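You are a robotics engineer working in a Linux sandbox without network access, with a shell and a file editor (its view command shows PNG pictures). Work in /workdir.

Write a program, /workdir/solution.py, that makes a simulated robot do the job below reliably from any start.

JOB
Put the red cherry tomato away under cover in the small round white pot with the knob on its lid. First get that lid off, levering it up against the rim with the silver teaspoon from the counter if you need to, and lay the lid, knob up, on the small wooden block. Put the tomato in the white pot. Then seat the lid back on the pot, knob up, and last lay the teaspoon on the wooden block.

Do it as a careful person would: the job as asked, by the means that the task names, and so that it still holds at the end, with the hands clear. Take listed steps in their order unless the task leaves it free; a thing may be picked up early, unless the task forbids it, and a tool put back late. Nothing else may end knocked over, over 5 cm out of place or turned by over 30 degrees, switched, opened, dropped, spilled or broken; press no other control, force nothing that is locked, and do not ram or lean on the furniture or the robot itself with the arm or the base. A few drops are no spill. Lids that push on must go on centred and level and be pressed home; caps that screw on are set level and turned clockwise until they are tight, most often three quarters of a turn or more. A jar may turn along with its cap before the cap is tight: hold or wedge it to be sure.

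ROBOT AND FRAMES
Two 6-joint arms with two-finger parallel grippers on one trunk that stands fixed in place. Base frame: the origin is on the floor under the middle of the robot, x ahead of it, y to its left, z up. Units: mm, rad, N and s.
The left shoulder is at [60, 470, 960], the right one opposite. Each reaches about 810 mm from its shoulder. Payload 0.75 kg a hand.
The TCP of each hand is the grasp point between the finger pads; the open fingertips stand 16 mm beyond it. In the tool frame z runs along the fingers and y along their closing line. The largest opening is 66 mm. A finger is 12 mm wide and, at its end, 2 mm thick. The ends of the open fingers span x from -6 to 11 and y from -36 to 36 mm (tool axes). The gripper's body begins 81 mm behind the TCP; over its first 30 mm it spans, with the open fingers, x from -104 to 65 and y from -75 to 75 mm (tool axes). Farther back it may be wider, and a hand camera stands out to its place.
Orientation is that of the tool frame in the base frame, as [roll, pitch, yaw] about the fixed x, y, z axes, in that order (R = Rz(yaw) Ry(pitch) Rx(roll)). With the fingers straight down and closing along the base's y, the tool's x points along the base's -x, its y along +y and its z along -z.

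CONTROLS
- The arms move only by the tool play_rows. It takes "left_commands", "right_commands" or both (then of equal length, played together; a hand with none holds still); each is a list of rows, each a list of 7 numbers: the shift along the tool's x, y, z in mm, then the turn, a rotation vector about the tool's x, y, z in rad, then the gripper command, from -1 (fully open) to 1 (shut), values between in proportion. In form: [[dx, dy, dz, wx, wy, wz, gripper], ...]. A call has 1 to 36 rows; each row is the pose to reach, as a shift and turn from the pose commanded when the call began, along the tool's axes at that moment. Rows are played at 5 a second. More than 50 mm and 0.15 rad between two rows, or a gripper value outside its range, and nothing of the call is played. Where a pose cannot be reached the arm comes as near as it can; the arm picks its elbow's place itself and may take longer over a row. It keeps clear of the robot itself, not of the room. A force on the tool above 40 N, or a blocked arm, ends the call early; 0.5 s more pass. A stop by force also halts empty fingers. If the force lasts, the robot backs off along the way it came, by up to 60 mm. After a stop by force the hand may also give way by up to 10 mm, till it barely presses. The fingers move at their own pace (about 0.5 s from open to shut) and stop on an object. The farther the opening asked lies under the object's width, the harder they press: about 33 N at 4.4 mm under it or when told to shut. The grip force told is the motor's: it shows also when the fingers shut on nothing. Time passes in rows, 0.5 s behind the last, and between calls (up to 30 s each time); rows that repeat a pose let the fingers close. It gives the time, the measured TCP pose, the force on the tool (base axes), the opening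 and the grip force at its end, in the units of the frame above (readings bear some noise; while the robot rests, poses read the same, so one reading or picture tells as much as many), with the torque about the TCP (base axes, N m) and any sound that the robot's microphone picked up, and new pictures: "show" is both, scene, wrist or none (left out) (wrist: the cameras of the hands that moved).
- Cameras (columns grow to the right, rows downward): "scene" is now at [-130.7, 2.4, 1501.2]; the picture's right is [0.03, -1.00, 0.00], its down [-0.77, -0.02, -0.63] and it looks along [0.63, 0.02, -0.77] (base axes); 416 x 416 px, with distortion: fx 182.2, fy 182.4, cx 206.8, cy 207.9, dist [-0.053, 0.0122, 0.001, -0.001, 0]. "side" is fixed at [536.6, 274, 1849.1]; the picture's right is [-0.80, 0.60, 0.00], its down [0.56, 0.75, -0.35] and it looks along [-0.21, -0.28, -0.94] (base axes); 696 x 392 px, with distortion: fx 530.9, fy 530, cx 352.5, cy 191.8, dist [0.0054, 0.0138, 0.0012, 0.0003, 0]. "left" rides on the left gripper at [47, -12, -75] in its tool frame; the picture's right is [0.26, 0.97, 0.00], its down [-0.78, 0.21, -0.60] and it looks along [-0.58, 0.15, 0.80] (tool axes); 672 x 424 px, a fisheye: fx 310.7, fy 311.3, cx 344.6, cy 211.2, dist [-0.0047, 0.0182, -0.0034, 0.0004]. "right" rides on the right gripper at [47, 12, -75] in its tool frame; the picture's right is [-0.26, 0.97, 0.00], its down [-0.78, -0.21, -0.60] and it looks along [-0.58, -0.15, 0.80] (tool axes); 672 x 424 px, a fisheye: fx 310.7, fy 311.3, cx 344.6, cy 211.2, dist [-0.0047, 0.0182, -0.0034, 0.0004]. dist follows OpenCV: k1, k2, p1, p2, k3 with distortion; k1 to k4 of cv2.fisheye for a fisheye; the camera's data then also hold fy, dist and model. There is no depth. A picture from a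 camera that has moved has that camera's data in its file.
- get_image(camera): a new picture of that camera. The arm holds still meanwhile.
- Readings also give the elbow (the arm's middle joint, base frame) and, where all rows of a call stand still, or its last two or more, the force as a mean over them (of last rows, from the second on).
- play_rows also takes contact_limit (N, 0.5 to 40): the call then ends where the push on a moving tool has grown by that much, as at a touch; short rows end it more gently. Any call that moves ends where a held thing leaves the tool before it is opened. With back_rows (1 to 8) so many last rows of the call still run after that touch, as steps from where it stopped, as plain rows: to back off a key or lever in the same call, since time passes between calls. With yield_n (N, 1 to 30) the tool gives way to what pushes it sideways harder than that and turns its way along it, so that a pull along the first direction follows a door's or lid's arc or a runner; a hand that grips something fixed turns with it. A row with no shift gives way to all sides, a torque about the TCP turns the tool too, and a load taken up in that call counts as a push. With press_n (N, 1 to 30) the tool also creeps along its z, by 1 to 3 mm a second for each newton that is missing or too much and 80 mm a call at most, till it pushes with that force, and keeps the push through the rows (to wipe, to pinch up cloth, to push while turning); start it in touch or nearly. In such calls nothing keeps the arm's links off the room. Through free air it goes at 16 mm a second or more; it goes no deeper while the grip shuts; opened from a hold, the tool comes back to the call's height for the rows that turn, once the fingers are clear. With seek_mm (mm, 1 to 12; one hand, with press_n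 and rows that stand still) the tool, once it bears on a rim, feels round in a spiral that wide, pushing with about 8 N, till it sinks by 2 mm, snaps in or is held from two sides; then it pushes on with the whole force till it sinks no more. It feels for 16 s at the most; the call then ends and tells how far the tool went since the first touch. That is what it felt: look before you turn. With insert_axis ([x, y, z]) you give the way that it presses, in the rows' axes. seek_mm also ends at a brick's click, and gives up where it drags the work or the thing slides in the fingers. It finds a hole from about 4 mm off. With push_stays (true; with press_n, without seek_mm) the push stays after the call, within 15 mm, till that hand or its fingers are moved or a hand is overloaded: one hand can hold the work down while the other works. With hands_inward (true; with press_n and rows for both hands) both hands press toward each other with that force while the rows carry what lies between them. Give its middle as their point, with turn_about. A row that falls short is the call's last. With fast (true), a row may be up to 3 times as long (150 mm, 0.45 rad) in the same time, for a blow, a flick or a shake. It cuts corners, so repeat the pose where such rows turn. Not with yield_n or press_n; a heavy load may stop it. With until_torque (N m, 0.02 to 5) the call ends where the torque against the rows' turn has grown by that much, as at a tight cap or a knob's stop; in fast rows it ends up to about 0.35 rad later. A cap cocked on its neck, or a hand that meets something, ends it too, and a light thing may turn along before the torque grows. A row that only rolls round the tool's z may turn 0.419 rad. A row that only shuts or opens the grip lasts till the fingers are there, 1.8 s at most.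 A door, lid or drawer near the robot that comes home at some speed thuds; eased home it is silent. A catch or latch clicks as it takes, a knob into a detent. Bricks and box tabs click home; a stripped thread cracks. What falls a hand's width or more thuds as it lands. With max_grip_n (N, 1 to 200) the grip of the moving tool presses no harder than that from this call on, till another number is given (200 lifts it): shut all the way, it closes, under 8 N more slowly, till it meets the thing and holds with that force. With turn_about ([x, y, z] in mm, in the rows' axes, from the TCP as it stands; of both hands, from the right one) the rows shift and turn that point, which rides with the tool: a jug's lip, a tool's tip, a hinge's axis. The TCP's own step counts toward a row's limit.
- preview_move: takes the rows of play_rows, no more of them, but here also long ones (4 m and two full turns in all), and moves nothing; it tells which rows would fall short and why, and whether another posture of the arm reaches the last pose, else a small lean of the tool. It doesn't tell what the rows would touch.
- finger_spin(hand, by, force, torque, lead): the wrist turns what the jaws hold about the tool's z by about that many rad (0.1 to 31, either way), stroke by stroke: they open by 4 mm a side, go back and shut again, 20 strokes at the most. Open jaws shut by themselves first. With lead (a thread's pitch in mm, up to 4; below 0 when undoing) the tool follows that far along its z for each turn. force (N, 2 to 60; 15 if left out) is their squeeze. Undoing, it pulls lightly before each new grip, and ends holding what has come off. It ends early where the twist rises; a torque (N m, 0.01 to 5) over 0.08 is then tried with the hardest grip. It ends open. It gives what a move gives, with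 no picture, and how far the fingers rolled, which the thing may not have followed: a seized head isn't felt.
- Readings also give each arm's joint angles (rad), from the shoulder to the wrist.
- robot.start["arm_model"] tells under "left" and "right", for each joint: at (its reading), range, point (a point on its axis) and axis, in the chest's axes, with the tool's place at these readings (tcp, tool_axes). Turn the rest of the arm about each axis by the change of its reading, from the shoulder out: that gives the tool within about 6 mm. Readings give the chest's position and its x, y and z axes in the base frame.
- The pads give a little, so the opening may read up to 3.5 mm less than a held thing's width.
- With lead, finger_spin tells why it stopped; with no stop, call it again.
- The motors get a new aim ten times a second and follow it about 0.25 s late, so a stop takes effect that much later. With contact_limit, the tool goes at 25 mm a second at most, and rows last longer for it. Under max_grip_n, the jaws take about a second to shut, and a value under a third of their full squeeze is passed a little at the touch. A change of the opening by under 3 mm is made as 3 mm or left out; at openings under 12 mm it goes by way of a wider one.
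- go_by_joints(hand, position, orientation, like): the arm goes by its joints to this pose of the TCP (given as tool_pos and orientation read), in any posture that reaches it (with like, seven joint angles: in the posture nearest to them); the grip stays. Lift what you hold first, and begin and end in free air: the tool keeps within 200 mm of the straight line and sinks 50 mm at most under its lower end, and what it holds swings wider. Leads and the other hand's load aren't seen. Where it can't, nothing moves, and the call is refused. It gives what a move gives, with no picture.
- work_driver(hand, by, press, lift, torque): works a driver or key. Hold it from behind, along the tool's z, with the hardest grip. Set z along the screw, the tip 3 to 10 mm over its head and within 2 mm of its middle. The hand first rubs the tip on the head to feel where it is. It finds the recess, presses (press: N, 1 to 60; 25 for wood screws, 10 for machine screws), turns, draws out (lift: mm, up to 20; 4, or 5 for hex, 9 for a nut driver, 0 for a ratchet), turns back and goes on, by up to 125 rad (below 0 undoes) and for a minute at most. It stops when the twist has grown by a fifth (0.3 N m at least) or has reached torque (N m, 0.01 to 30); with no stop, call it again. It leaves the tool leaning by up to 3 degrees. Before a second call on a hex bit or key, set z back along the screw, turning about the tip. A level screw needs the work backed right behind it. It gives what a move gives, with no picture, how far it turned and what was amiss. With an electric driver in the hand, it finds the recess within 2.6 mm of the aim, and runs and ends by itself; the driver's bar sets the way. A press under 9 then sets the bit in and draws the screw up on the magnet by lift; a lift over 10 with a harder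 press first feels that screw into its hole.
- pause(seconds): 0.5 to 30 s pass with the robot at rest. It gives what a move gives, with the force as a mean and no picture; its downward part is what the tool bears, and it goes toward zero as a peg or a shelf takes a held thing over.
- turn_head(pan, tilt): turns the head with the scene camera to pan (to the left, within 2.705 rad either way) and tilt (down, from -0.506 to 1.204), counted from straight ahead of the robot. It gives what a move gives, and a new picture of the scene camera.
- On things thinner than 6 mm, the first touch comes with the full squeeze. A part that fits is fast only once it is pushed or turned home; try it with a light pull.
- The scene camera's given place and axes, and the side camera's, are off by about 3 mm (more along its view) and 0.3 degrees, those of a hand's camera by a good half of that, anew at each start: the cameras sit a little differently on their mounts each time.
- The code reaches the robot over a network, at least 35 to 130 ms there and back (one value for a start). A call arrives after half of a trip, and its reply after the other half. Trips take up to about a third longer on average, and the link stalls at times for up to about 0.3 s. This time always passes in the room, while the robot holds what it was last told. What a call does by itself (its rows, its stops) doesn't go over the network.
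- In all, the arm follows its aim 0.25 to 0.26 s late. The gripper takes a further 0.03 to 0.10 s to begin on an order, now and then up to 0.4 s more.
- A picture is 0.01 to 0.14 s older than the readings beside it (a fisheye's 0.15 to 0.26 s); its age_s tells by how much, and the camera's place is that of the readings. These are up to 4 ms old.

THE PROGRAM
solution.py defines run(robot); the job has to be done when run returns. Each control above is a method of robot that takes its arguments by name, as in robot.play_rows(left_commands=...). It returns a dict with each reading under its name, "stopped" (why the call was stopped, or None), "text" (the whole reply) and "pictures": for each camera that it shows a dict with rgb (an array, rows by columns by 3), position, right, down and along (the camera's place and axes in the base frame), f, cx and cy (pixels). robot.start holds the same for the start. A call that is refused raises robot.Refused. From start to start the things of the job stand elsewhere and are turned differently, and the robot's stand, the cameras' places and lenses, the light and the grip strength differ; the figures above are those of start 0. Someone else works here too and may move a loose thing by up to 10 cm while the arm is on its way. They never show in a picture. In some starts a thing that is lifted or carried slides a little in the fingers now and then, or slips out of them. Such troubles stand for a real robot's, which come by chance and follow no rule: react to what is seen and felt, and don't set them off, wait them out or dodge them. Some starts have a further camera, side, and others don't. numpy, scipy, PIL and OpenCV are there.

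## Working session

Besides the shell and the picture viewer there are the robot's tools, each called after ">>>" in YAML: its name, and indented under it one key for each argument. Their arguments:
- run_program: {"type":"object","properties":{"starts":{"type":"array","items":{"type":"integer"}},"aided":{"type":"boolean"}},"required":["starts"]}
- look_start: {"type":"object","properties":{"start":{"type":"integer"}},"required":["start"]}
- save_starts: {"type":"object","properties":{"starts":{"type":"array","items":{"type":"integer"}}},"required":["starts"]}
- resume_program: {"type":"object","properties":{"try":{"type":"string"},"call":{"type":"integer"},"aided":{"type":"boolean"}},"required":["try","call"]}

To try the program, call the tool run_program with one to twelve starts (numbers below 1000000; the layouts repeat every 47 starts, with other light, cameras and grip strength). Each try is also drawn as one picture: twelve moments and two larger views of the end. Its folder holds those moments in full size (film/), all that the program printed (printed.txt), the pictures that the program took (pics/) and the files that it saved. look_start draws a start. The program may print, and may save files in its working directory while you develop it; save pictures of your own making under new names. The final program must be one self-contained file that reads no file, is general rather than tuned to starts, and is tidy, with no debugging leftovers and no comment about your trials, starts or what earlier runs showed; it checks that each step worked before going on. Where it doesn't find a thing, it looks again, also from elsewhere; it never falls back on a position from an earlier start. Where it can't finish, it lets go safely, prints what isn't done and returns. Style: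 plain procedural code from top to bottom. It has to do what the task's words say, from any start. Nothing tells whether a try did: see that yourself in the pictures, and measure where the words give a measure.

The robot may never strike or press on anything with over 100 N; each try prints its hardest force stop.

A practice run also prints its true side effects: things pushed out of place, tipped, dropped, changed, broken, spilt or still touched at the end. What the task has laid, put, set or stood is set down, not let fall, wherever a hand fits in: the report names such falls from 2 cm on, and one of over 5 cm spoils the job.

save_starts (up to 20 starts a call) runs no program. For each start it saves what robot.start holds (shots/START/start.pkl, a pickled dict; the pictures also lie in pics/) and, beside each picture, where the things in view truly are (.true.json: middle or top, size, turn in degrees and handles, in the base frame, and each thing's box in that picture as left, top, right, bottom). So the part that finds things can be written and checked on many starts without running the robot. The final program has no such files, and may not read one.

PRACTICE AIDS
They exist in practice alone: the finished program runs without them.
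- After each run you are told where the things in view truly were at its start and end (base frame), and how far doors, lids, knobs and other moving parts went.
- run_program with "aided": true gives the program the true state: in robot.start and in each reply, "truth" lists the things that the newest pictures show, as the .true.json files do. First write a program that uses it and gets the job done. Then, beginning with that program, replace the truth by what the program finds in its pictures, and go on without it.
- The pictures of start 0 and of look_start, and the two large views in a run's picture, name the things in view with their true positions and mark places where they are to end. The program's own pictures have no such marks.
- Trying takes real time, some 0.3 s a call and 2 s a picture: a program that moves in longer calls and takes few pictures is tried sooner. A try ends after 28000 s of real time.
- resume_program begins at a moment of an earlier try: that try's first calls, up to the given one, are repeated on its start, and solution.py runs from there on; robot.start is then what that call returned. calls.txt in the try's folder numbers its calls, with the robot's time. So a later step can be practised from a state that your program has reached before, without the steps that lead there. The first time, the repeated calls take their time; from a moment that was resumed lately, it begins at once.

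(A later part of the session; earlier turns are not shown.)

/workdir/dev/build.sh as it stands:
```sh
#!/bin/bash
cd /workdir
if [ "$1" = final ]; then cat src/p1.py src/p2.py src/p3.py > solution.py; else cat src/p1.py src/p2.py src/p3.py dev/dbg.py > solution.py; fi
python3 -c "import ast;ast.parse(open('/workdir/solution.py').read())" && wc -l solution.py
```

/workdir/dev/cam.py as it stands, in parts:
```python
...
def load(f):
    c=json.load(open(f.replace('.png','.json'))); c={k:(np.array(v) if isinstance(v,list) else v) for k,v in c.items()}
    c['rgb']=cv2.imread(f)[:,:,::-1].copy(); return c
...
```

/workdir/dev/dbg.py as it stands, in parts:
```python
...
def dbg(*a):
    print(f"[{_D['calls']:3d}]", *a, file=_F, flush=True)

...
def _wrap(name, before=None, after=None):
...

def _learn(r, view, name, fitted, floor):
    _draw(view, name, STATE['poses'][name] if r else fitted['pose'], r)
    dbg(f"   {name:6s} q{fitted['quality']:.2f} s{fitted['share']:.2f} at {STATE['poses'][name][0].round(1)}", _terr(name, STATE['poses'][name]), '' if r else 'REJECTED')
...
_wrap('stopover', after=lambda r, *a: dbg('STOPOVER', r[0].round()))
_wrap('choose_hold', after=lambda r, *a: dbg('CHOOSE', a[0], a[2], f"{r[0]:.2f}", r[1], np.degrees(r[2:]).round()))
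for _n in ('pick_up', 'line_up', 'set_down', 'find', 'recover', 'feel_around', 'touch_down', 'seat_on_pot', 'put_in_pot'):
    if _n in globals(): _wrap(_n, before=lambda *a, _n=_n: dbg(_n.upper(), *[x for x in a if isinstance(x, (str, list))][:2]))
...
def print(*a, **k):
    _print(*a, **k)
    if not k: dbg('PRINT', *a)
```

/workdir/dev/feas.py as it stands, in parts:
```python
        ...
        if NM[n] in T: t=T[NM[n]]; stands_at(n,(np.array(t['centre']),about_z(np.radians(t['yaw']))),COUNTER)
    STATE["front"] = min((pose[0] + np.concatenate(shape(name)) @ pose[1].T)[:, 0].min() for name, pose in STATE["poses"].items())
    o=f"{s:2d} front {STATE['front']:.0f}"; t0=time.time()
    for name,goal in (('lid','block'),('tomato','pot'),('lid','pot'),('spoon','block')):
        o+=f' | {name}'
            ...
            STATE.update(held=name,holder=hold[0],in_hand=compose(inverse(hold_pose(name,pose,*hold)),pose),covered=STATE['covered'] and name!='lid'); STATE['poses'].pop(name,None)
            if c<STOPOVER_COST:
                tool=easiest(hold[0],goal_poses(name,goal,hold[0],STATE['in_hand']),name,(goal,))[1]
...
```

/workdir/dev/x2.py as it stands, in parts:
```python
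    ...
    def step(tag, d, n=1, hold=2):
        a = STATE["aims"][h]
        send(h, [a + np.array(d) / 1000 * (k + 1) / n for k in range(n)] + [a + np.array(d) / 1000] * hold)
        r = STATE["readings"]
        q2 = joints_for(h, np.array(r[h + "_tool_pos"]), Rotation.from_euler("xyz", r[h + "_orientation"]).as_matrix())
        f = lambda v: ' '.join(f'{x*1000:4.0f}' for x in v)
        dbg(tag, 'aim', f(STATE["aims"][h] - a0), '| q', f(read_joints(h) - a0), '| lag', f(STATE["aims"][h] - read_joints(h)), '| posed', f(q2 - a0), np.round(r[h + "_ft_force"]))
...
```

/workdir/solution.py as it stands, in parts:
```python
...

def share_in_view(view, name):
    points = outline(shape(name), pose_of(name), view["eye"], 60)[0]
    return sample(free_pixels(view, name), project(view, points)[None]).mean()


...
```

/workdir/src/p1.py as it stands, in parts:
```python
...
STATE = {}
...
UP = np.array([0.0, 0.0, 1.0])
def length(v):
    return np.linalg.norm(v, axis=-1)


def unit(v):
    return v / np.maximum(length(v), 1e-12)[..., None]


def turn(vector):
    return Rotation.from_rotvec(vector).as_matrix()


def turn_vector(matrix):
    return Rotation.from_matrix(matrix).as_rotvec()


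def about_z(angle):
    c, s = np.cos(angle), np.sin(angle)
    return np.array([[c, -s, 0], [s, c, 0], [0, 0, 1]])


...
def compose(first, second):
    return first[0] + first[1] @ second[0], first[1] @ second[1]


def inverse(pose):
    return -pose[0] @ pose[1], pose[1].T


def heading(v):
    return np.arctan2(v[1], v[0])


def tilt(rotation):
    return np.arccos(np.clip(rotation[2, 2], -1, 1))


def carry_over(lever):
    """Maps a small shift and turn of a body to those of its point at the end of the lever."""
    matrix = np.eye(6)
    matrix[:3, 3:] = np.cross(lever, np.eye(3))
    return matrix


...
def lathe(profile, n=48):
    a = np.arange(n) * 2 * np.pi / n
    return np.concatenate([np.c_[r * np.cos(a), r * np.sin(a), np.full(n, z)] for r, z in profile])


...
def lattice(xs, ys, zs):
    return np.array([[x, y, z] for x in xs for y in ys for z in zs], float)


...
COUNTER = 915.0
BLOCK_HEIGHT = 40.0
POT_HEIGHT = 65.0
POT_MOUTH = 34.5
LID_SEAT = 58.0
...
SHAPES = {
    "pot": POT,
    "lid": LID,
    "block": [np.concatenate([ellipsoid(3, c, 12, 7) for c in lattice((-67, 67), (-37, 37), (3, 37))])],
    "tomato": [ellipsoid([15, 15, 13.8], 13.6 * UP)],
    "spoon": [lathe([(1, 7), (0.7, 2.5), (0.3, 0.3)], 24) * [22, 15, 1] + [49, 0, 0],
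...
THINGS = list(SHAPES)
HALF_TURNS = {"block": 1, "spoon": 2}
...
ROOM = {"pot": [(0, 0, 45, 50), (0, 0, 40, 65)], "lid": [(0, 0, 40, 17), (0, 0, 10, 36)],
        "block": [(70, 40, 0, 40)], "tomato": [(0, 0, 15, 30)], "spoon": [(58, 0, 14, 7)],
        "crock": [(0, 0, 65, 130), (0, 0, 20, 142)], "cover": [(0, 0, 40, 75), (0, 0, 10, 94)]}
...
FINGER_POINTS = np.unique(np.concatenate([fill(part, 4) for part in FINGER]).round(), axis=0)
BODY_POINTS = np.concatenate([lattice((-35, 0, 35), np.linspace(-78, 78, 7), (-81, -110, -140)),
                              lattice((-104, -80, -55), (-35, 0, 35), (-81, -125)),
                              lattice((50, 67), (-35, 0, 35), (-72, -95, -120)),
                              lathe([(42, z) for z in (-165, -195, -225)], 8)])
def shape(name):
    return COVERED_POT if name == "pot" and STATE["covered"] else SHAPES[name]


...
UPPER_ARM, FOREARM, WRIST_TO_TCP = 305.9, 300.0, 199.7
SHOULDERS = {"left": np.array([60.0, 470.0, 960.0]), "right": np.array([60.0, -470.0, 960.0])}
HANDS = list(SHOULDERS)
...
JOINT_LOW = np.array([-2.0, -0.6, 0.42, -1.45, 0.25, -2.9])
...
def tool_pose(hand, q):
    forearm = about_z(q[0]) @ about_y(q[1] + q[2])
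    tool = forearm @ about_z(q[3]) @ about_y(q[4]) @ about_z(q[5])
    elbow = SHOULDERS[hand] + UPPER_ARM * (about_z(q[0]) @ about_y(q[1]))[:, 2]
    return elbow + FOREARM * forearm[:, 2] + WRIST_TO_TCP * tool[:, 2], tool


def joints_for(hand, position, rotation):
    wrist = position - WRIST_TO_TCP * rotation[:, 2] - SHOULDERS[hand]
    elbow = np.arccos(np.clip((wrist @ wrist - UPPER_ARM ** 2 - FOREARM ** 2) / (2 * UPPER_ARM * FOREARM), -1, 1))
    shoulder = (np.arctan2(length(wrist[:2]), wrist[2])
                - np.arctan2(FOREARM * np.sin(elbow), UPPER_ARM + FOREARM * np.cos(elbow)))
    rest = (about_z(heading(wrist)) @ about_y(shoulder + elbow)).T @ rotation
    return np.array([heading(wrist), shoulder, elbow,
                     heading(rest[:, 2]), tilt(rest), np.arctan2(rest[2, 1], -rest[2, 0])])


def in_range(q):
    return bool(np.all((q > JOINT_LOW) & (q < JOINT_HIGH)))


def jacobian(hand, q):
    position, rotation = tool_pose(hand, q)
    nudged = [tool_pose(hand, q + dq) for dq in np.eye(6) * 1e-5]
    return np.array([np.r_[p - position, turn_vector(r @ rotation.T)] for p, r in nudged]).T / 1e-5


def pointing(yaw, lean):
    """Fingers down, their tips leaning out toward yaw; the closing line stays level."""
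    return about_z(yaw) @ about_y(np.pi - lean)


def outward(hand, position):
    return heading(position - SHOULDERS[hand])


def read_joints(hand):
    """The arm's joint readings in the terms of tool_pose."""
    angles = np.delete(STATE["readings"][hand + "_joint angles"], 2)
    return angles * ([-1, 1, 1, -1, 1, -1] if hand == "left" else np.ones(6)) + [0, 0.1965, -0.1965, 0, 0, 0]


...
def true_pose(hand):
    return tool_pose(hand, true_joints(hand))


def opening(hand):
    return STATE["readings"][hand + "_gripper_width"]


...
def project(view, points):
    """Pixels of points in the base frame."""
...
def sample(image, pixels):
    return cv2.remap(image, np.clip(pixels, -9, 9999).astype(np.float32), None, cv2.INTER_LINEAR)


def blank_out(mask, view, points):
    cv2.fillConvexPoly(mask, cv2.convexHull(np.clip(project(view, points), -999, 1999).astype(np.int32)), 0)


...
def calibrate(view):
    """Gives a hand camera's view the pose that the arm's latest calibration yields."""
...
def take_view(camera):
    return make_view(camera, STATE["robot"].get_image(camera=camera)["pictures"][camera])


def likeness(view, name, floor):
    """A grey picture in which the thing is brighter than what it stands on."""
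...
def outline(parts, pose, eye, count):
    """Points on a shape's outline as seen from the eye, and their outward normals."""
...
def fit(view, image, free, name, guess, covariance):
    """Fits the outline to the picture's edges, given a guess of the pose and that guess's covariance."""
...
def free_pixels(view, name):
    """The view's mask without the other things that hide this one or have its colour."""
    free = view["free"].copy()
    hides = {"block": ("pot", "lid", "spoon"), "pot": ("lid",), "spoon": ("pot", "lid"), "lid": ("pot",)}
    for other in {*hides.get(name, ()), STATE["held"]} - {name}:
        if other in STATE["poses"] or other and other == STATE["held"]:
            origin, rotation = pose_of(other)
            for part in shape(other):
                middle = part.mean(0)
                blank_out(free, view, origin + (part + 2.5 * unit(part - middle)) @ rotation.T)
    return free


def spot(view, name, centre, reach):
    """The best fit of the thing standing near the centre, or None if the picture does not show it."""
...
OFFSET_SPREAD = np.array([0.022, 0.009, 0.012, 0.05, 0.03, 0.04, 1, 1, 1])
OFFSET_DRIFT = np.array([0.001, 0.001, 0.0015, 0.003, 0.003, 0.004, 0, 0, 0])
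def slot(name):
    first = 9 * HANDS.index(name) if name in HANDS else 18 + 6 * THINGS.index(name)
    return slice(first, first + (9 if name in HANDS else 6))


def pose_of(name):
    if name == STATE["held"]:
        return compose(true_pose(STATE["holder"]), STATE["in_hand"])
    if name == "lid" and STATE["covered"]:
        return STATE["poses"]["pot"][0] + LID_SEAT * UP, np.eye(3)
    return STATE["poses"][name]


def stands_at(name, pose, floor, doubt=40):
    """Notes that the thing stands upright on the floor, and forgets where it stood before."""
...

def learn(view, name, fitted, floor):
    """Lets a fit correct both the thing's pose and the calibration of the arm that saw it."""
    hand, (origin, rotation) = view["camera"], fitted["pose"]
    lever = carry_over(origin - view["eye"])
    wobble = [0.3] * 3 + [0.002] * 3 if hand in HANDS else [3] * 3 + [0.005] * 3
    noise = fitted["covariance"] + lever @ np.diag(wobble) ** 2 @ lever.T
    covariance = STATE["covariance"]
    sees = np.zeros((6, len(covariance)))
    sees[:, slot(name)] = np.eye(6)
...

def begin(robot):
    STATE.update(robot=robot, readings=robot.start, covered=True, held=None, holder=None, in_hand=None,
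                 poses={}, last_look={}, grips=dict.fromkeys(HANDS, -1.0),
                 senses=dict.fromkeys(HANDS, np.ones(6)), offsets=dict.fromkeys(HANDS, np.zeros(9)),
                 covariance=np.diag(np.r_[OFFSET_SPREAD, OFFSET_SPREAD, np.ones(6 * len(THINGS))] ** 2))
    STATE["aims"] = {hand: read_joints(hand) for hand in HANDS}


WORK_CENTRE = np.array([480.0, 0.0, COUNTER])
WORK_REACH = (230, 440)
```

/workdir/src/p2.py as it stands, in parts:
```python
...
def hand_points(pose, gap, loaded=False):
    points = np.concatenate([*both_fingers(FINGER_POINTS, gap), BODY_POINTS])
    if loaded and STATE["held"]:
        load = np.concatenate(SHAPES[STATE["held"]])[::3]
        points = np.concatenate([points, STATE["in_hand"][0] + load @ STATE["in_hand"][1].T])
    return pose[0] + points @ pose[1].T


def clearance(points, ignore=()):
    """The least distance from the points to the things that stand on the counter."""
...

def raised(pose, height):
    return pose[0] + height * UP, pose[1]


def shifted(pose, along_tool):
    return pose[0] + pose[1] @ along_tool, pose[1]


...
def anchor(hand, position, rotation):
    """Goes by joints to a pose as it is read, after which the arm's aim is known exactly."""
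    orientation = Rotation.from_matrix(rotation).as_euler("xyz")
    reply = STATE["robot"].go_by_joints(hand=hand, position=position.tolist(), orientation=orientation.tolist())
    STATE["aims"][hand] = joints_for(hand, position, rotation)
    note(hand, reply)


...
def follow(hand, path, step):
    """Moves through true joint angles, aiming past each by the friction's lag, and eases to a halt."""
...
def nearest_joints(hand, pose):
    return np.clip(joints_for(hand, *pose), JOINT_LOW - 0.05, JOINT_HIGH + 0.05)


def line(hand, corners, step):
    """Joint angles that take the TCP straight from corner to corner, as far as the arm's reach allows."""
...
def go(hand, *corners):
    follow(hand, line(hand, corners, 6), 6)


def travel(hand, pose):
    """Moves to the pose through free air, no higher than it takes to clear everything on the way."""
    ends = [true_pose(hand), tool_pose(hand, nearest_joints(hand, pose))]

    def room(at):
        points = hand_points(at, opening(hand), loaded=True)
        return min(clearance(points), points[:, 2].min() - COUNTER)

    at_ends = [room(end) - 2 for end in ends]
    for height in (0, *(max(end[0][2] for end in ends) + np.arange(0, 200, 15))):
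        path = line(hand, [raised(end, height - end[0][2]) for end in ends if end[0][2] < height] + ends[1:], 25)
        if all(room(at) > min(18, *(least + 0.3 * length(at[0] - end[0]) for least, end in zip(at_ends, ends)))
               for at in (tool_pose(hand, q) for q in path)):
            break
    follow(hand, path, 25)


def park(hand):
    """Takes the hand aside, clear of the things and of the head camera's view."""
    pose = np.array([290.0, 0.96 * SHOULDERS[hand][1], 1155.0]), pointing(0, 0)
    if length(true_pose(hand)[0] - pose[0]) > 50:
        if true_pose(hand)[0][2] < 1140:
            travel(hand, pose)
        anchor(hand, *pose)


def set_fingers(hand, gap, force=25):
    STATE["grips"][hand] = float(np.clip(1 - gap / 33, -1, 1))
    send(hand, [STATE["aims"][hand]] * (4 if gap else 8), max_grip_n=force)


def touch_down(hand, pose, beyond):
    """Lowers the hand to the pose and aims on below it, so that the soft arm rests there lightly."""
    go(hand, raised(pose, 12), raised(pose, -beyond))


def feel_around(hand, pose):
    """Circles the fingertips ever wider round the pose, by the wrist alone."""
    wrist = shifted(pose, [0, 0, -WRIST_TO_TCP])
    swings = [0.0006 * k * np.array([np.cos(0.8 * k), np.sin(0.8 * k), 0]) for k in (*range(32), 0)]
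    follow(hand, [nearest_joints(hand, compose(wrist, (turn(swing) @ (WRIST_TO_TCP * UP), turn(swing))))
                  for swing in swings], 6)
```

```bash
cd /workdir && cat > dev/lag2.py <<'E'
import sys,pickle,glob,numpy as np
np.set_printoptions(suppress=True,linewidth=200,precision=1)
exec(open('/workdir/src/p1.py').read()); exec(open('/workdir/src/p2.py').read())
rows=[]
for f in sorted(sum([glob.glob(f'/workdir/runs/{a}*/log.pkl') for a in sys.argv[1:]],[])):
    D=pickle.load(open(f,'rb'))
    for hand,q,aim,sense,goal,n,_,held in D['moves']:
        z=tool_pose(hand,goal)[0][2]
        e=(tool_pose(hand,q)[0]-tool_pose(hand,goal)[0])
        rows.append((f.split('/')[3],hand,q,aim,sense,goal,n,e,z))
for r in sorted({x[0] for x in rows}):
    for hand in HANDS:
        R=[x for x in rows if x[0]==r and x[1]==hand and x[8]>1012 or x[0]==r and x[1]==hand and 945<x[8]<985 and x[4][1]<0]
        if not R: continue
        o=f'{r:12s} {hand[0]} n{len(R):2d} '
        for j in range(6):
            for s in (1,-1):
                v=[(x[2][j]-x[5][j])*1000 for x in R if x[4][j]==s]
                o+=f" {np.mean(v):5.1f}" if v else '     -'
            o+=' |'
        E=np.array([x[7] for x in R]); print(o,E.mean(0),E.std(0))
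E
python3 dev/lag2.py 008
```

```text
008_start0   l n20   -1.7  -0.3 |  -2.6   1.3 |  -0.5   0.6 |  -0.3   1.0 |   0.1   2.8 |  -0.5   0.4 | [-0.5  0.2  0.6] [0.7 0.7 1. ]
008_start0   r n16   -1.0   2.2 |  -0.9   0.5 |   6.4  -0.6 |   0.2  -0.8 |   2.4  -6.1 |  -0.1   0.5 | [-0.3 -0.4  0.1] [0.7 0.7 1. ]
008_start1   l n22    0.8   0.0 |   2.5   0.9 |  -0.3  -1.7 |   1.1  -0.1 |   0.4   4.1 |   0.9  -2.4 | [ 0.1  0.2 -0.9] [0.6 0.5 1.5]
008_start1   r n10    0.1  -0.2 |  -1.5   0.9 |  -1.6  -6.3 |  -8.8  -5.0 |  -0.4   6.2 |   3.0   5.1 | [ 1.1 -0.5  1.7] [1.  0.7 2.4]
008_start12  l n24   -1.0  -1.2 |   0.0  -0.6 |  -1.4  -1.0 |   2.1  -0.3 |   0.1   2.3 |  -0.5  -1.4 | [-0.1 -0.3  0.6] [0.6 0.7 1.9]
008_start12  r n 4    0.4   1.9 |  -9.0  -4.0 |  -7.2  -1.9 | -11.7  -8.8 |   2.9  -3.4 |     -   3.1 | [ 0.9 -0.9  2.7] [2.  0.8 1.2]
008_start2   l n24   -1.3  -1.1 |  -1.6   2.4 |   4.6  -0.9 |   1.1   1.5 |  -0.1   3.3 |  -2.7  -0.2 | [-0.2 -0.  -0.4] [0.8 0.9 1.3]
008_start2   r n 6    1.7   1.6 |  -0.2  -5.4 |  -8.2  -9.6 | -10.8 -16.8 |   3.5   8.5 |   3.5   1.6 | [ 1.3 -0.5  3.8] [1.5 0.6 0.6]
008_start4   l n20    0.1   0.3 |   2.2   2.1 |  -0.8  -1.5 |  -0.1  -1.5 |   1.4   1.6 |   0.4   0.8 | [ 0.1 -0.1 -0.7] [0.6 0.7 0.9]
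008_start4   r n 6   -1.4  -2.4 |  -2.1  -3.0 |  -4.0  -7.4 |  -6.5   3.8 |  -0.2   5.8 |  -5.7   3.6 | [ 1.2 -0.4  2.8] [1.3 1.  1.3]
008_start9   l n19   -1.0  -0.9 |  -0.5   0.2 |   0.5   0.4 |   0.2  -1.2 |   0.2   2.7 |  -1.7   1.3 | [-0.3 -0.2 -0.1] [0.6 0.7 1. ]
008_start9   r n10   -0.9   0.5 |   1.4  -1.5 |  -6.9  -7.2 |  -4.7  -0.1 |   2.8   6.4 |   2.0  -0.2 | [ 0.8 -0.1  2.2] [0.9 0.4 2.2]
```

```bash
cd /workdir && mkdir -p old && cp -r src old/src_008 && python3 - <<'E'
import re
p=open('src/p1.py').read()
p=p.replace('''    elbow = np.arccos(np.clip((wrist @ wrist - UPPER_ARM ** 2 - FOREARM ** 2) / (2 * UPPER_ARM * FOREARM), -1, 1))
''','''    bend = (wrist @ wrist - UPPER_ARM ** 2 - FOREARM ** 2) / (2 * UPPER_ARM * FOREARM)
    elbow = np.arccos(np.clip(bend, -1, np.cos(JOINT_LOW[2] - 0.05)))
''')
p=p.replace('''def joints_for(hand, position, rotation):
''','''def joints_for(hand, position, rotation):
    """Joint angles for the pose; where it is too far away, the wrist stops short of it."""
''')
p=p.replace('''    hides = {"block": ("pot", "lid", "spoon"), "pot": ("lid",), "spoon": ("pot", "lid"), "lid": ("pot",)}
''','''    hides = {"block": ("pot", "lid", "spoon"), "pot": ("lid",), "spoon": ("pot", "lid"),
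             "lid": ("pot",), "tomato": ("pot",)}
''')
a=p.index('def learn(view'); b=p.index('def begin(robot)')
p=p[:a]+'''def learn(view, name, fitted):
    """Lets a fit correct the thing's pose and the calibration of the arm that saw it, unless it contradicts them."""
    hand, (origin, rotation), (known, turned) = view["camera"], fitted["pose"], STATE["poses"][name]
    lever = carry_over(origin - view["eye"])
    wobble = [0.3] * 3 + [0.002] * 3 if hand in HANDS else [3] * 3 + [0.005] * 3
    noise = fitted["covariance"] + lever @ np.diag(wobble) ** 2 @ lever.T
    covariance = STATE["covariance"]
    sees = np.zeros((6, len(covariance)))
    sees[:, slot(name)] = np.eye(6)
    if hand in HANDS:
        moves = carry_over(origin - view["tool"][0]) @ jacobian(hand, view["joints"])
        sees[:, slot(hand)] = -np.c_[moves, np.r_[view["tool"][1], np.zeros((3, 3))]]
        travelled = length(view["joints"] - STATE["last_look"].get(hand, view["joints"]))
        covariance[slot(hand), slot(hand)] += np.diag(OFFSET_DRIFT ** 2) * min(1, 2 * travelled)
        STATE["last_look"][hand] = view["joints"]
    if name == "block" and rotation[:, 0] @ turned[:, 0] < 0:
        rotation = rotation @ about_z(np.pi)
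    surprise = np.r_[origin - known, turn_vector(rotation @ turned.T) if name in HALF_TURNS
                     else np.r_[np.cross(turned[:, 2], rotation[:, 2])[:2], 0]]
    expected = noise + sees @ covariance @ sees.T
    if surprise @ np.linalg.solve(expected, surprise) > 35:
        return False
    gain = np.linalg.solve(expected, sees @ covariance).T
    change = gain @ surprise
    covariance -= gain @ expected @ gain.T
    for arm in HANDS:
        STATE["offsets"][arm] = STATE["offsets"][arm] + change[slot(arm)]
    for thing, (position, turned) in STATE["poses"].items():
        STATE["poses"][thing] = (position + change[slot(thing)][:3], turn(change[slot(thing)][3:]) @ turned)
    calibrate(view)
    return True


def learn_anew(view, name, fitted, floor):
    """Takes a clear fit as the thing's new place on the floor, if it can stand there."""
    if fitted["share"] < 0.45 or fitted["quality"] < 0.65:
        return False
    before = {"poses": dict(STATE["poses"]), "covariance": STATE["covariance"].copy()}
    stands_at(name, fitted["pose"], floor)
    if learn(view, name, fitted):
        return True
    STATE.update(before)
    return False


'''+p[b:]
p=p[:p.index('WORK_CENTRE')].rstrip()+'\n'
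open('src/p1.py','w').write(p)

p=open('src/p2.py').read()
p=p.replace('''def raised(pose, height):''','''def room_at(hand, pose):
    """The least distance from the hand and its load to the counter and the things on it."""
    points = hand_points(pose, opening(hand), loaded=hand == STATE["holder"])
    return min(clearance(points), points[:, 2].min() - COUNTER)


def raised(pose, height):''')
a=p.index('def travel('); b=p.index('def park(')
p=p[:a]+'''def travel(hand, pose):
    """Moves to the pose through free air, no higher than it takes to clear everything on the way."""
    ends = [true_pose(hand), tool_pose(hand, nearest_joints(hand, pose))]
    at_ends = [room_at(hand, end) - 2 for end in ends]

    def clear(at):
        wanted = [least + 0.3 * length(at[0] - end[0]) for least, end in zip(at_ends, ends)]
        return room_at(hand, at) > min(18, *wanted)

    if length(ends[1][0] - pose[0]) < 40 and at_ends[1] > 0:
        for height in (0, *(max(end[0][2] for end in ends) + np.arange(0, 200, 15))):
            path = line(hand, [raised(end, height - end[0][2]) for end in ends if end[0][2] < height] + ends[1:], 25)
            if all(clear(tool_pose(hand, q)) for q in path):
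                return follow(hand, path, 25)
    raise RuntimeError(f"the {hand} hand has no free way to its place")


'''+p[b:]
open('src/p2.py','w').write(p)
E
cat > src/p3.py <<'E'


# ---------------------------------------------------------------- looking for things

WORK_CENTRE = np.array([490.0, -40.0, COUNTER])
WORK_REACH = (260, 500)


def over_block(point, margin):
    origin, rotation = pose_of("block")
    return bool(np.all(abs((point - origin) @ rotation)[:2] < np.array(ROOM["block"][0][:2]) - margin))


def share_in_view(view, name):
    points = outline(shape(name), pose_of(name), view["eye"], 60)[0]
    return sample(free_pixels(view, name), project(view, points)[None]).mean()


def sight(view, name):
    """True if the picture shows the thing at or close by its known place."""
    centre = pose_of(name)[0]
    fitted = spot(view, name, centre, (20, 20))
    return bool(fitted) and (learn(view, name, fitted) or learn_anew(view, name, fitted, centre[2]))


def seek(view, name):
    """True if the picture shows the thing somewhere on the block or the counter."""
    if name in GRIPS and "block" in STATE["poses"]:
        top = raised(pose_of("block"), BLOCK_HEIGHT)[0]
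        fitted = spot(view, name, top, (60, 60))
        if fitted and over_block(fitted["pose"][0], 0) and learn_anew(view, name, fitted, top[2]):
            return True
    if name in STATE["poses"]:
        fitted = spot(view, name, np.r_[pose_of(name)[0][:2], COUNTER], (130, 130))
    else:
        fitted = spot(view, name, WORK_CENTRE, WORK_REACH)
    return bool(fitted) and learn_anew(view, name, fitted, COUNTER)


def survey(view, wanted):
    """Updates the things that the picture shows, and searches it for the wanted ones; gives the names seen."""
    shares = {name: share_in_view(view, name) for name in STATE["poses"] if name != "crock"}
    seen = [name for name in sorted(shares, key=shares.get, reverse=True) if sight(view, name)]
    for name in THINGS:
        if name not in seen and (name in wanted or shares.get(name, 0) > 0.6) and seek(view, name):
            seen.append(name)
    return seen


def views_around():
    """Pictures of the work place, from one viewpoint after another."""
    if STATE["held"]:
        put_aside()
    for hand in HANDS:
        park(hand)
    yield take_view("scene")
    for hand in HANDS:
        for swing in (0.3, 0.75, 1.1):
            yaw = -np.sign(SHOULDERS[hand][1]) * swing
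            travel(hand, (SHOULDERS[hand] + about_z(yaw) @ [400, 0, 170], pointing(yaw, 0)))
            yield take_view(hand)
        park(hand)


def find(name):
    """Makes sure that the thing's place is known, searching the whole work place if it is not."""
    if name in STATE["poses"] or name == STATE["held"] or name == "lid" and STATE["covered"]:
        return
    if not any(name in survey(view, [name]) for view in views_around()):
        raise RuntimeError(f"cannot find the {name}")


def look(hand, name):
    """Updates all that the hand's camera shows; gives how far the named thing is from where it was."""
    name = "pot" if name == "lid" and STATE["covered"] else name
    before = pose_of(name)
    view = take_view(hand)
    if STATE["held"]:
        check_hold(view)
    if name not in survey(view, [name]) and share_in_view(view, name) > 0.4:
        if name not in survey(take_view("scene"), [name]):
            del STATE["poses"][name]
            raise RuntimeError(f"the {name} is not where it was")
    after = pose_of(name)
    return length(after[0] - before[0]) + (50 * length(after[1][:, 0] - before[1][:, 0]) if name in HALF_TURNS else 0)


def viewpoint(hand, points, options):
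    """Of (cost, pose) options, the free pose that is cheap and shows the hand's camera most of the points."""
    view = take_view(hand)
    free = free_pixels(view, None)

    def worth(option):
        eye, axes = compose(option[1], view["mount"])
        shown = sample(free, project({**view, "eye": eye, "axes": axes}, points)[None]).mean()
        return min(shown, 0.9) - option[0]

    for _, pose in sorted(options, key=worth, reverse=True):
        if in_range(joints_for(hand, *pose)) and room_at(hand, pose) > 20:
            return pose
    raise RuntimeError(f"the {hand} hand has no place to look from")


def check_hold(view):
    """Makes sure that the thing is still in the fingers, and measures how it sits there."""
    name, hand = STATE["held"], STATE["holder"]
    if opening(hand) < GRIPS[name]["widths"][0]:
        raise RuntimeError(f"the {name} has slipped out of the fingers")
    guess, (position, rotation) = pose_of(name), view["tool"]
    play = carry_over(guess[0] - position - rotation @ pad_point(name)) @ np.kron(np.eye(2), rotation)
    covariance = play @ np.diag(GRIPS[name]["play"]) ** 2 @ play.T
    fitted = fit(view, likeness(view, name, COUNTER), free_pixels(view, name), name, guess, covariance)
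    if fitted and fitted["quality"] > 0.55:
        STATE["in_hand"] = compose(inverse(view["tool"]), fitted["pose"])


def tomato_in_pot():
    """Looks down into the open pot, as steeply as the nearer hand's camera can."""
    hand, other = sorted(HANDS, key=lambda hand: length(pose_of("pot")[0] - SHOULDERS[hand]))
    park(other)
    for _ in range(3):
        mouth = raised(pose_of("pot"), POT_HEIGHT)[0]
        yaw, options = outward(hand, mouth), []
        for lean, roll, slant, aside in np.radians(
                lattice(range(0, 60, 10), range(-90, 91, 45), range(0, 41, 8), (-15, 0, 15))):
            rotation = pointing(yaw, lean) @ about_z(roll)
            ray = unit(about_z(yaw) @ [np.tan(slant), np.tan(aside), -1])
            options.append((2 * (1 + ray[2]) + 0.1 * lean + 0.03 * abs(roll),
                            (mouth - 160 * ray - rotation @ [47, 0, -75], rotation)))
        travel(hand, viewpoint(hand, mouth + lathe([(POT_MOUTH, 0), (POT_MOUTH / 2, 0)]), options))
        if look(hand, "pot") < 15:
            break
    view = take_view(hand)
    outside = np.ones_like(view["free"])
    blank_out(outside, view, pose_of("pot")[0] + lathe([(POT_MOUTH, POT_HEIGHT)]))
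    red, green, blue = view["colour"][outside == 0].T
    return np.sum(red > 1.6 * np.maximum(green, blue) + 10) > 100


# ---------------------------------------------------------------- choosing how to hold a thing

# For each thing: the grip's height over its foot and depth along the fingers, the gap of the open
# fingers, the squeeze, the openings that mean a hold, and how it may shift and turn between the pads.
GRIPS = {
    "lid": {"height": 31.5, "depth": 8, "gap": 48, "force": 25, "widths": (14, 23),
            "play": (3, 1.5, 3, 0.08, 0.15, 0.08)},
    "tomato": {"height": 13.6, "depth": 7, "gap": 52, "force": 4, "widths": (22, 35),
               "play": (4, 1.5, 4, 0.01, 0.01, 0.01)},
    "spoon": {"height": 2, "depth": 17, "gap": 30, "force": 25, "widths": (2.5, 15),
              "play": (4, 1.5, 3, 0.08, 0.12, 0.08)},
}
STOPOVER_COST = 2.5
HOPELESS = 10


def pad_point(name):
    return np.array([2.0, 0.0, GRIPS[name]["depth"]])


def hold_pose(name, pose, hand, swing, lean):
    """The tool's pose that holds the thing; the spoon is pinched with the fingertips on its floor."""
    rotation = pointing(swing + (heading(pose[1][:, 0]) if name == "spoon" else outward(hand, pose[0])), lean)
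    position = pose[0] + GRIPS[name]["height"] * UP - rotation @ pad_point(name)
    if name == "spoon":
        position[2] = pose[0][2] - (FINGER_POINTS @ rotation[2]).min()
    return position, rotation


def strain(hand, pose, name, ignore):
    """How awkward the pose is for the arm; infinite where it is out of reach or touches something."""
    q = joints_for(hand, *pose)
    if not in_range(q):
        return np.inf
    room = clearance(np.concatenate([hand_points(shifted(pose, [0, 0, -back]), GRIPS[name]["gap"])
                                     for back in (0, 30)]), ignore)
    if room < 1 or pose[0][2] + (BODY_POINTS @ pose[1][2]).min() < COUNTER + 8:
        return np.inf
    return (np.pi - tilt(pose[1]) + 0.15 * abs(q[3]) + 0.1 * abs(q[5]) + 3 * max(0, 0.75 - q[2])
            + 0.05 * max(0, 20 - room) + 0.5 * max(0, 6 - room))


def easiest(hand, poses, name, ignore):
    return min(((strain(hand, pose, name, ignore), pose) for pose in poses), key=lambda option: option[0])


def goal_poses(name, goal, hand, in_hand):
    """The tool's poses that bring the held thing to its goal: onto the block, or onto or into the pot."""
    origin, rotation = pose_of(goal)
    if name == "tomato":
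        # The fingers go as far into the pot's mouth as they fit, which is less the more they lean.
        yaw, leans = outward(hand, origin), np.radians(np.arange(0, 55, 3))
        return [(origin + about_z(yaw) @ [2 + 7 * np.sin(lean), 0, POT_HEIGHT]
                 + pointing(yaw, lean) @ [-2, 0, 46 * np.cos(lean) - 26], pointing(yaw, lean)) for lean in leans]
    place = origin + (BLOCK_HEIGHT if goal == "block" else LID_SEAT) * UP
    yaws = np.arange(0, 360, 15)
    if name == "spoon":
        yaws = np.degrees(heading(rotation[:, 0])) + np.array([-18, -9, 0, 9, 18, 162, 171, 180, 189, 198])
    return [compose((place, about_z(yaw)), inverse(in_hand)) for yaw in np.radians(yaws)]


def choose_hold(name, pose, goal):
    """The easiest hold as (cost, hand, swing, lean), if possible one that also reaches the goal."""
    swings = (0, 180) if name == "spoon" else (0, 20, -20, 40, -40, 65, -65, 90, -90)
    leans = np.arange(-35 if name == "spoon" else 0, 56, 5)
    ignore = [name]
    if pose[0][2] > COUNTER + 20:
        ignore.append("pot" if STATE["covered"] and name == "lid" else "block")
    holds = [(hand, swing, lean) for hand in HANDS for swing in np.radians(swings) for lean in np.radians(leans)]
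    costs = [strain(hold[0], hold_pose(name, pose, *hold), name, ignore) for hold in holds]
    best = (np.inf, *holds[0])
    for cost, (hand, swing, lean) in sorted(zip(costs, holds)):
        if cost < best[0]:
            in_hand = compose(inverse(hold_pose(name, pose, hand, swing, lean)), pose)
            onward = easiest(hand, goal_poses(name, goal, hand, in_hand), name, (name, goal))[0]
            if onward == np.inf:
                onward = 2 * max(0, 0.35 - lean) + (STOPOVER_COST if hand == "right" else HOPELESS)
            best = min(best, (cost + onward, hand, swing, lean))
    return best


def resting_places():
    """Free spots on the counter for the held thing, as (strain, its pose, the tool's pose)."""
    name, hand = STATE["held"], STATE["holder"]
    points, options = np.concatenate(SHAPES[name])[::3], []
    for place in lattice(STATE["front"] + np.arange(40, 220, 20), np.arange(-160, 260, 20), [COUNTER]):
        poses = [(place, about_z(yaw)) for yaw in np.radians(np.arange(0, 360, 15))]
        tools = [(pose, compose(pose, inverse(STATE["in_hand"]))) for pose in poses]
        fitting = [(strain(hand, tool, name, ()), pose, tool) for pose, tool in tools
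                   if in_range(joints_for(hand, *tool)) and clearance(place + points @ pose[1].T) > 25
                   and place[0] + (points @ pose[1][0]).min() > STATE["front"] + 10]
        options += sorted(fitting, key=lambda option: option[0])[:6 if name == "spoon" else 1]
    options = [option for option in options if option[0] < np.inf]
    if not options:
        raise RuntimeError(f"there is no free spot for the {name}")
    return options


def stopover(name, goal):
    """The tool's pose that rests the held thing on a free spot from where a new hold reaches the goal."""
    options = sorted(resting_places(), key=lambda option: option[0] + length(option[1][0] - SHOULDERS["left"]) / 150)
    return min(options[:30], key=lambda option: option[0] + choose_hold(name, option[1], goal)[0])[2]


# ---------------------------------------------------------------- picking up and putting down

def approach(name, goal):
    """Brings an open hand close over the thing, looking on the way; gives the hold."""
    for _ in range(5):
        cost, *hold = choose_hold(name, pose_of(name), goal)
        if cost == np.inf:
            raise RuntimeError(f"no hand can reach the {name}")
        hand = hold[0]
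        park("right" if hand == "left" else "left")
        set_fingers(hand, GRIPS[name]["gap"])
        travel(hand, backed_off(hand, hold_pose(name, pose_of(name), *hold)))
        if look(hand, name) < 25:
            travel(hand, shifted(hold_pose(name, pose_of(name), *hold), [0, 0, -35]))
            if look(hand, name) < 8:
                return hold
    raise RuntimeError(f"the {name} does not stay in its place")


def backed_off(hand, pose):
    """A free pose behind this one, from which the hand's camera shows what lay between the fingers."""
    poses = [raised(shifted(pose, [37, 0, -100]), height) for height in range(0, 101, 20)]
    return next((pose for pose in poses if room_at(hand, pose) > 20), poses[-1])


def pick_up(name, goal):
    grip, hold = GRIPS[name], approach(name, goal)
    hand, pose = hold[0], pose_of(name)
    grasp = hold_pose(name, pose, *hold)
    if name == "spoon":
        touch_down(hand, grasp, 4)
    else:
        go(hand, grasp)
        miss = grasp[0] - true_pose(hand)[0]
        if length(miss) > 2.5:
            go(hand, (grasp[0] + 0.6 * miss, grasp[1]))
    set_fingers(hand, 0, grip["force"])
    if not grip["widths"][0] < opening(hand) < grip["widths"][1]:
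        raise RuntimeError(f"the fingers have missed the {name}")
    origin, rotation = compose(inverse(true_pose(hand)), pose)
    origin[1] = -grip["height"] * rotation[1, 2]
    STATE.update(held=name, holder=hand, in_hand=(origin, rotation), covered=STATE["covered"] and name != "lid")
    STATE["poses"].pop(name, None)
    go(hand, raised(true_pose(hand), 25))
    check_hold(take_view(hand))


def over(pose):
    """Where the hand waits just before it brings its load to the pose."""
    return raised(shifted(pose, [0, 0, -35]) if STATE["held"] == "tomato" else pose, 22)


def line_up(name, goal):
    """Looks at the goal from beside it and from over it; gives the tool's pose there, or None if out of reach."""
    hand = STATE["holder"]

    def target():
        cost, pose = easiest(hand, goal_poses(name, goal, hand, STATE["in_hand"]), name, (goal,))
        return pose if cost < np.inf else None

    for _ in range(5):
        if target() is None:
            return None
        (position, rotation), here = target(), true_pose(hand)[0]
        offsets = lattice((-130, -90, -45, 0), (-125, -70, 0, 70, 125), (35, 60))
        spots = position + offsets @ about_z(heading(-rotation[:, 0])).T
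        detours = length(spots - here) + length(spots - position) + 2 * offsets[:, 2]
        points = compose(pose_of(goal), (np.concatenate(shape(goal)).T, np.eye(3)))[0].T
        travel(hand, viewpoint(hand, points, [(way / 900, (spot, rotation)) for way, spot in zip(detours, spots)]))
        if look(hand, goal) < 30 and target() is not None:
            travel(hand, over(target()))
            if look(hand, goal) < 8:
                return target()
    raise RuntimeError(f"the {goal} does not stay in its place")


def let_go(hand, name):
    """Opens the fingers and draws the hand back to where its camera shows the thing."""
    set_fingers(hand, GRIPS[name]["gap"])
    STATE["held"] = None
    start = true_pose(hand)
    go(hand, shifted(start, [0, 0, -25]))
    travel(hand, backed_off(hand, start))


def set_down(pose, floor):
    """Rests the held thing on the floor, lets go of it and looks at it."""
    name, hand = STATE["held"], STATE["holder"]
    touch_down(hand, pose, 4)
    stands_at(name, pose_of(name), floor)
    if floor > COUNTER:
        may_have_shifted("block")
    let_go(hand, name)
    look(hand, name)


def put_aside(pose=None):
    """Rests the held thing on the counter, at the nearest free spot unless the tool's pose is given."""
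    hand = STATE["holder"]
    if pose is None:
        pose = min(resting_places(), key=lambda option: option[0] + length(option[2][0] - true_pose(hand)[0]) / 100)[2]
    travel(hand, raised(pose, 22))
    set_down(pose, COUNTER)


def bring(name, goal):
    """Takes the thing over its goal, changing holds on the counter if need be; gives the tool's pose at the goal."""
    for _ in range(4):
        for thing in ("pot", goal, name):
            find(thing)
        if not STATE["held"]:
            pick_up(name, goal)
        pose = line_up(name, goal)
        if pose is not None:
            return pose
        put_aside(stopover(name, goal))
    raise RuntimeError(f"no hand can bring the {name} to the {goal}")


def may_have_shifted(name):
    stands_at(name, pose_of(name), COUNTER, doubt=6)


# ---------------------------------------------------------------- the steps of the job

def take_stock(_):
    """Finds the things on the counter; nothing is ever put down nearer to its edge than they stand."""
    for hand in HANDS:
        park(hand)
    survey(take_view("scene"), ["pot", "block", "tomato", "spoon", "crock"])
    for name in ("pot", "block", "tomato", "spoon"):
        find(name)
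    STATE["front"] = min((pose[0] + np.concatenate(shape(name)) @ pose[1].T)[:, 0].min()
                         for name, pose in STATE["poses"].items())


def lay_on_block(name):
    set_down(bring(name, "block"), COUNTER + BLOCK_HEIGHT)
    origin = pose_of(name)[0]
    if origin[2] < COUNTER + 20 or not over_block(origin, 25):
        raise RuntimeError(f"the {name} does not lie well on the block")


def put_in_pot(name):
    may_have_shifted("pot")
    if name not in STATE["poses"] and not STATE["held"] and tomato_in_pot():
        return
    pose = bring(name, "pot")
    hand, way_out = STATE["holder"], over(pose)
    go(hand, pose)
    set_fingers(hand, opening(hand) + 7)
    STATE["held"] = None
    go(hand, way_out)
    may_have_shifted("pot")
    if not tomato_in_pot():
        raise RuntimeError("the tomato is not to be seen in the pot")


def seat_on_pot(name):
    pose = bring(name, "pot")
    hand = STATE["holder"]

    def seated():
        check_hold(take_view(hand))
        origin, rotation = pose_of(name)
        return abs(origin[2] - COUNTER - LID_SEAT) < 2.5 and tilt(rotation) < 0.045

    touch_down(hand, pose, 6)
    if not seated():
        feel_around(hand, pose)
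        go(hand, raised(pose, -6))
        if not seated():
            may_have_shifted("pot")
            raise RuntimeError("the lid has not gone into the pot's mouth")
    STATE["covered"] = True
    may_have_shifted("pot")
    let_go(hand, name)
    look(hand, "pot")


def recover():
    """Lifts the hands off whatever they touch, and notes a thing that is no longer held."""
    name = STATE["held"]
    if name and opening(STATE["holder"]) < GRIPS[name]["widths"][0]:
        STATE["held"] = None
    for hand in HANDS:
        STATE["covariance"][slot(hand), slot(hand)] += np.diag(0.2 * OFFSET_SPREAD) ** 2
        if true_pose(hand)[0][2] < 1120:
            if not STATE["held"] and STATE["grips"][hand] == 1:
                set_fingers(hand, opening(hand) + 20)
            go(hand, raised(true_pose(hand), 35))
        anchor(hand, *tool_pose(hand, read_joints(hand)))


def withdraw(_):
    if STATE["held"]:
        put_aside()
    for hand in HANDS:
        park(hand)


STEPS = [(take_stock, None, "finding the things"),
         (lay_on_block, "lid", "laying the lid on the block"),
         (put_in_pot, "tomato", "putting the tomato in the pot"),
         (seat_on_pot, "lid", "seating the lid on the pot"),
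         (lay_on_block, "spoon", "laying the teaspoon on the block")]


def attempt(step, name, words):
    """Tries a step until it has worked, or has failed too often."""
    for count in range(6):
        try:
            if count:
                recover()
            step(name)
            return True
        except (RuntimeError, STATE["robot"].Refused) as trouble:
            print(f"{words}: {trouble}")
    return False


def run(robot):
    begin(robot)
    steps = list(STEPS)
    while steps and attempt(*steps[0]):
        steps.pop(0)
    attempt(withdraw, None, "taking the hands away")
    for _, _, words in steps:
        print("not done:", words)
E
python3 - <<'E'
p=open('/workdir/src/p3.py').read()
p=p.replace('''        points = compose(pose_of(goal), (np.concatenate(shape(goal)).T, np.eye(3)))[0].T
        travel(hand, viewpoint(hand, points, [(way / 900, (spot, rotation)) for way, spot in zip(detours, spots)]))
''','''        options = [(detour / 900, (position, rotation)) for detour, position in zip(detours, spots)]
        travel(hand, viewpoint(hand, points_of(goal), options))
''')
p=p.replace('''    STATE["front"] = min((pose[0] + np.concatenate(shape(name)) @ pose[1].T)[:, 0].min()
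                         for name, pose in STATE["poses"].items())
''','''    STATE["front"] = min(points_of(name)[:, 0].min() for name in STATE["poses"])
''')
p=p.replace('''def share_in_view(view, name):''','''def points_of(name):
    origin, rotation = pose_of(name)
    return origin + np.concatenate(shape(name)) @ rotation.T


def share_in_view(view, name):''')
open('/workdir/src/p3.py','w').write(p)
d=open('/workdir/dev/dbg.py').read()
d=d.replace('''def _learn(r, view, name, fitted, floor):''','''def _learn(r, view, name, fitted):''')
d=d.replace('''_wrap('choose_hold', after=lambda r, *a: dbg(''','''_wrap('choose_hold', after=lambda r, *a: STATE['held'] or dbg(''')
d=d.replace("'set_down', 'find', 'recover'","'set_down', 'put_aside', 'views_around', 'recover'")
open('/workdir/dev/dbg.py','w').write(d)
E
sed -i 's/if c<STOPOVER_COST:/if easiest(hold[0],goal_poses(name,goal,hold[0],STATE["in_hand"]),name,(goal,))[0]<np.inf:/' dev/feas.py; dev/build.sh; python3 dev/feas.py
```

```text
1222 solution.py
 0 front 367 | lid l[ 0 30]1.1 | tomato r[ 0 35]1.3 lean 42 | lid l[ 0 30]1.1 | spoon r[180  20]3.0 ->[407. -40.]@-75 l[ 0 20]1.7 2.3
 1 front 377 | lid l[ 0 40]1.4 | tomato r[0 0]0.9 lean 54 | lid l[ 0 40]1.4 | spoon r[ 0 20]2.9 ->[417. -20.]@105 l[180  20]0.8 2.0
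 2 front 288 | lid l[ 0 20]0.7 | tomato r[0 0]0.6 lean 36 | lid l[ 0 20]0.7 | spoon l[0 5]0.2 0.7
 3 front 360 | lid l[ 0 25]0.9 | tomato r[0 0]0.8 lean 48 | lid l[ 0 25]0.9 | spoon r[180  20]3.0 ->[400.   0.]@-75 l[ 0 15]1.1 2.1
 4 front 386 | lid l[ 0 20]0.7 | tomato r[0 0]1.3 lean 54 | lid l[ 0 20]0.7 | spoon l[0 0]1.0 0.7
 5 front 356 | lid l[ 0 15]0.5 | tomato r[0 0]0.9 lean 54 | lid l[ 0 15]0.5 | spoon l[180   0]0.8 0.6
 6 front 424 | lid l[ 0 30]1.1 | tomato r[ 0 15]2.2 lean 54 | lid l[ 0 30]1.1 | spoon r[ 0 25]3.2 ->[464. -80.]@105 l[180  35]2.4 1.5
 7 front 298 | lid l[ 0 15]0.5 | tomato r[0 0]0.6 lean 33 | lid l[ 0 15]0.5 | spoon l[180  40]1.8 0.9
 8 front 385 | lid l[ 0 20]0.7 | tomato r[0 0]1.2 lean 54 | lid l[ 0 20]0.7 | spoon l[0 5]0.7 0.7
 9 front 368 | lid l[ 0 20]0.8 | tomato r[0 0]0.9 lean 54 | lid l[ 0 20]0.8 | spoon l[180  50]2.8 0.7
10 front 428 | lid l[ 0 50]1.9 | tomato r[ 0 20]1.3 lean 54 | lid l[ 0 50]1.9 | spoon r[180  20]3.0 ->[468. -60.]@-75 l[ 0 40]2.3 1.5
11 front 343 | lid l[ 0 10]0.4 | tomato r[ 0 10]1.1 lean 54 | lid l[ 0 10]0.4 | spoon l[ 0 15]1.0 0.5
12 front 323 | lid l[0 5]0.2 | tomato l[ 0 45]1.0 lean 0 | lid l[0 5]0.2 | spoon r[180  20]2.9 ->[363.  40.]@-75 l[0 0]0.1 2.2
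13 front 357 | lid l[ 0 15]0.5 | tomato r[ 0 20]1.3 lean 54 | lid l[ 0 15]0.5 | spoon l[ 0 20]1.0 0.6
14 front 363 | lid l[ 0 15]0.5 | tomato r[ 0 20]2.9 ->[443.  -0.]@60 l[ 0 20]0.5 lean 9 | lid l[ 0 15]0.5 | spoon l[0 0]0.1 5.6
15 front 310 | lid l[0 5]0.2 | tomato l[ 0 30]0.5 lean 0 | lid l[0 5]0.2 | spoon l[0 0]0.1 0.5
16 front 376 | lid l[ 0 25]0.9 | tomato r[0 0]0.9 lean 51 | lid l[ 0 25]0.9 | spoon l[180  40]2.5 0.7
17 front 284 | lid l[ 0 15]0.7 | tomato r[0 0]0.7 lean 39 | lid l[ 0 15]0.7 | spoon l[  0 -25]1.8 1.0
18 front 305 | lid l[ 0 10]0.4 | tomato r[0 0]0.8 lean 48 | lid l[ 0 10]0.3 | spoon l[180   0]0.1 0.5
19 front 300 | lid l[0 5]0.2 | tomato l[ 0 45]1.0 lean 0 | lid l[0 5]0.2 | spoon r[180  20]3.0 ->[340.  40.]@-105 l[0 0]0.1 2.0
```

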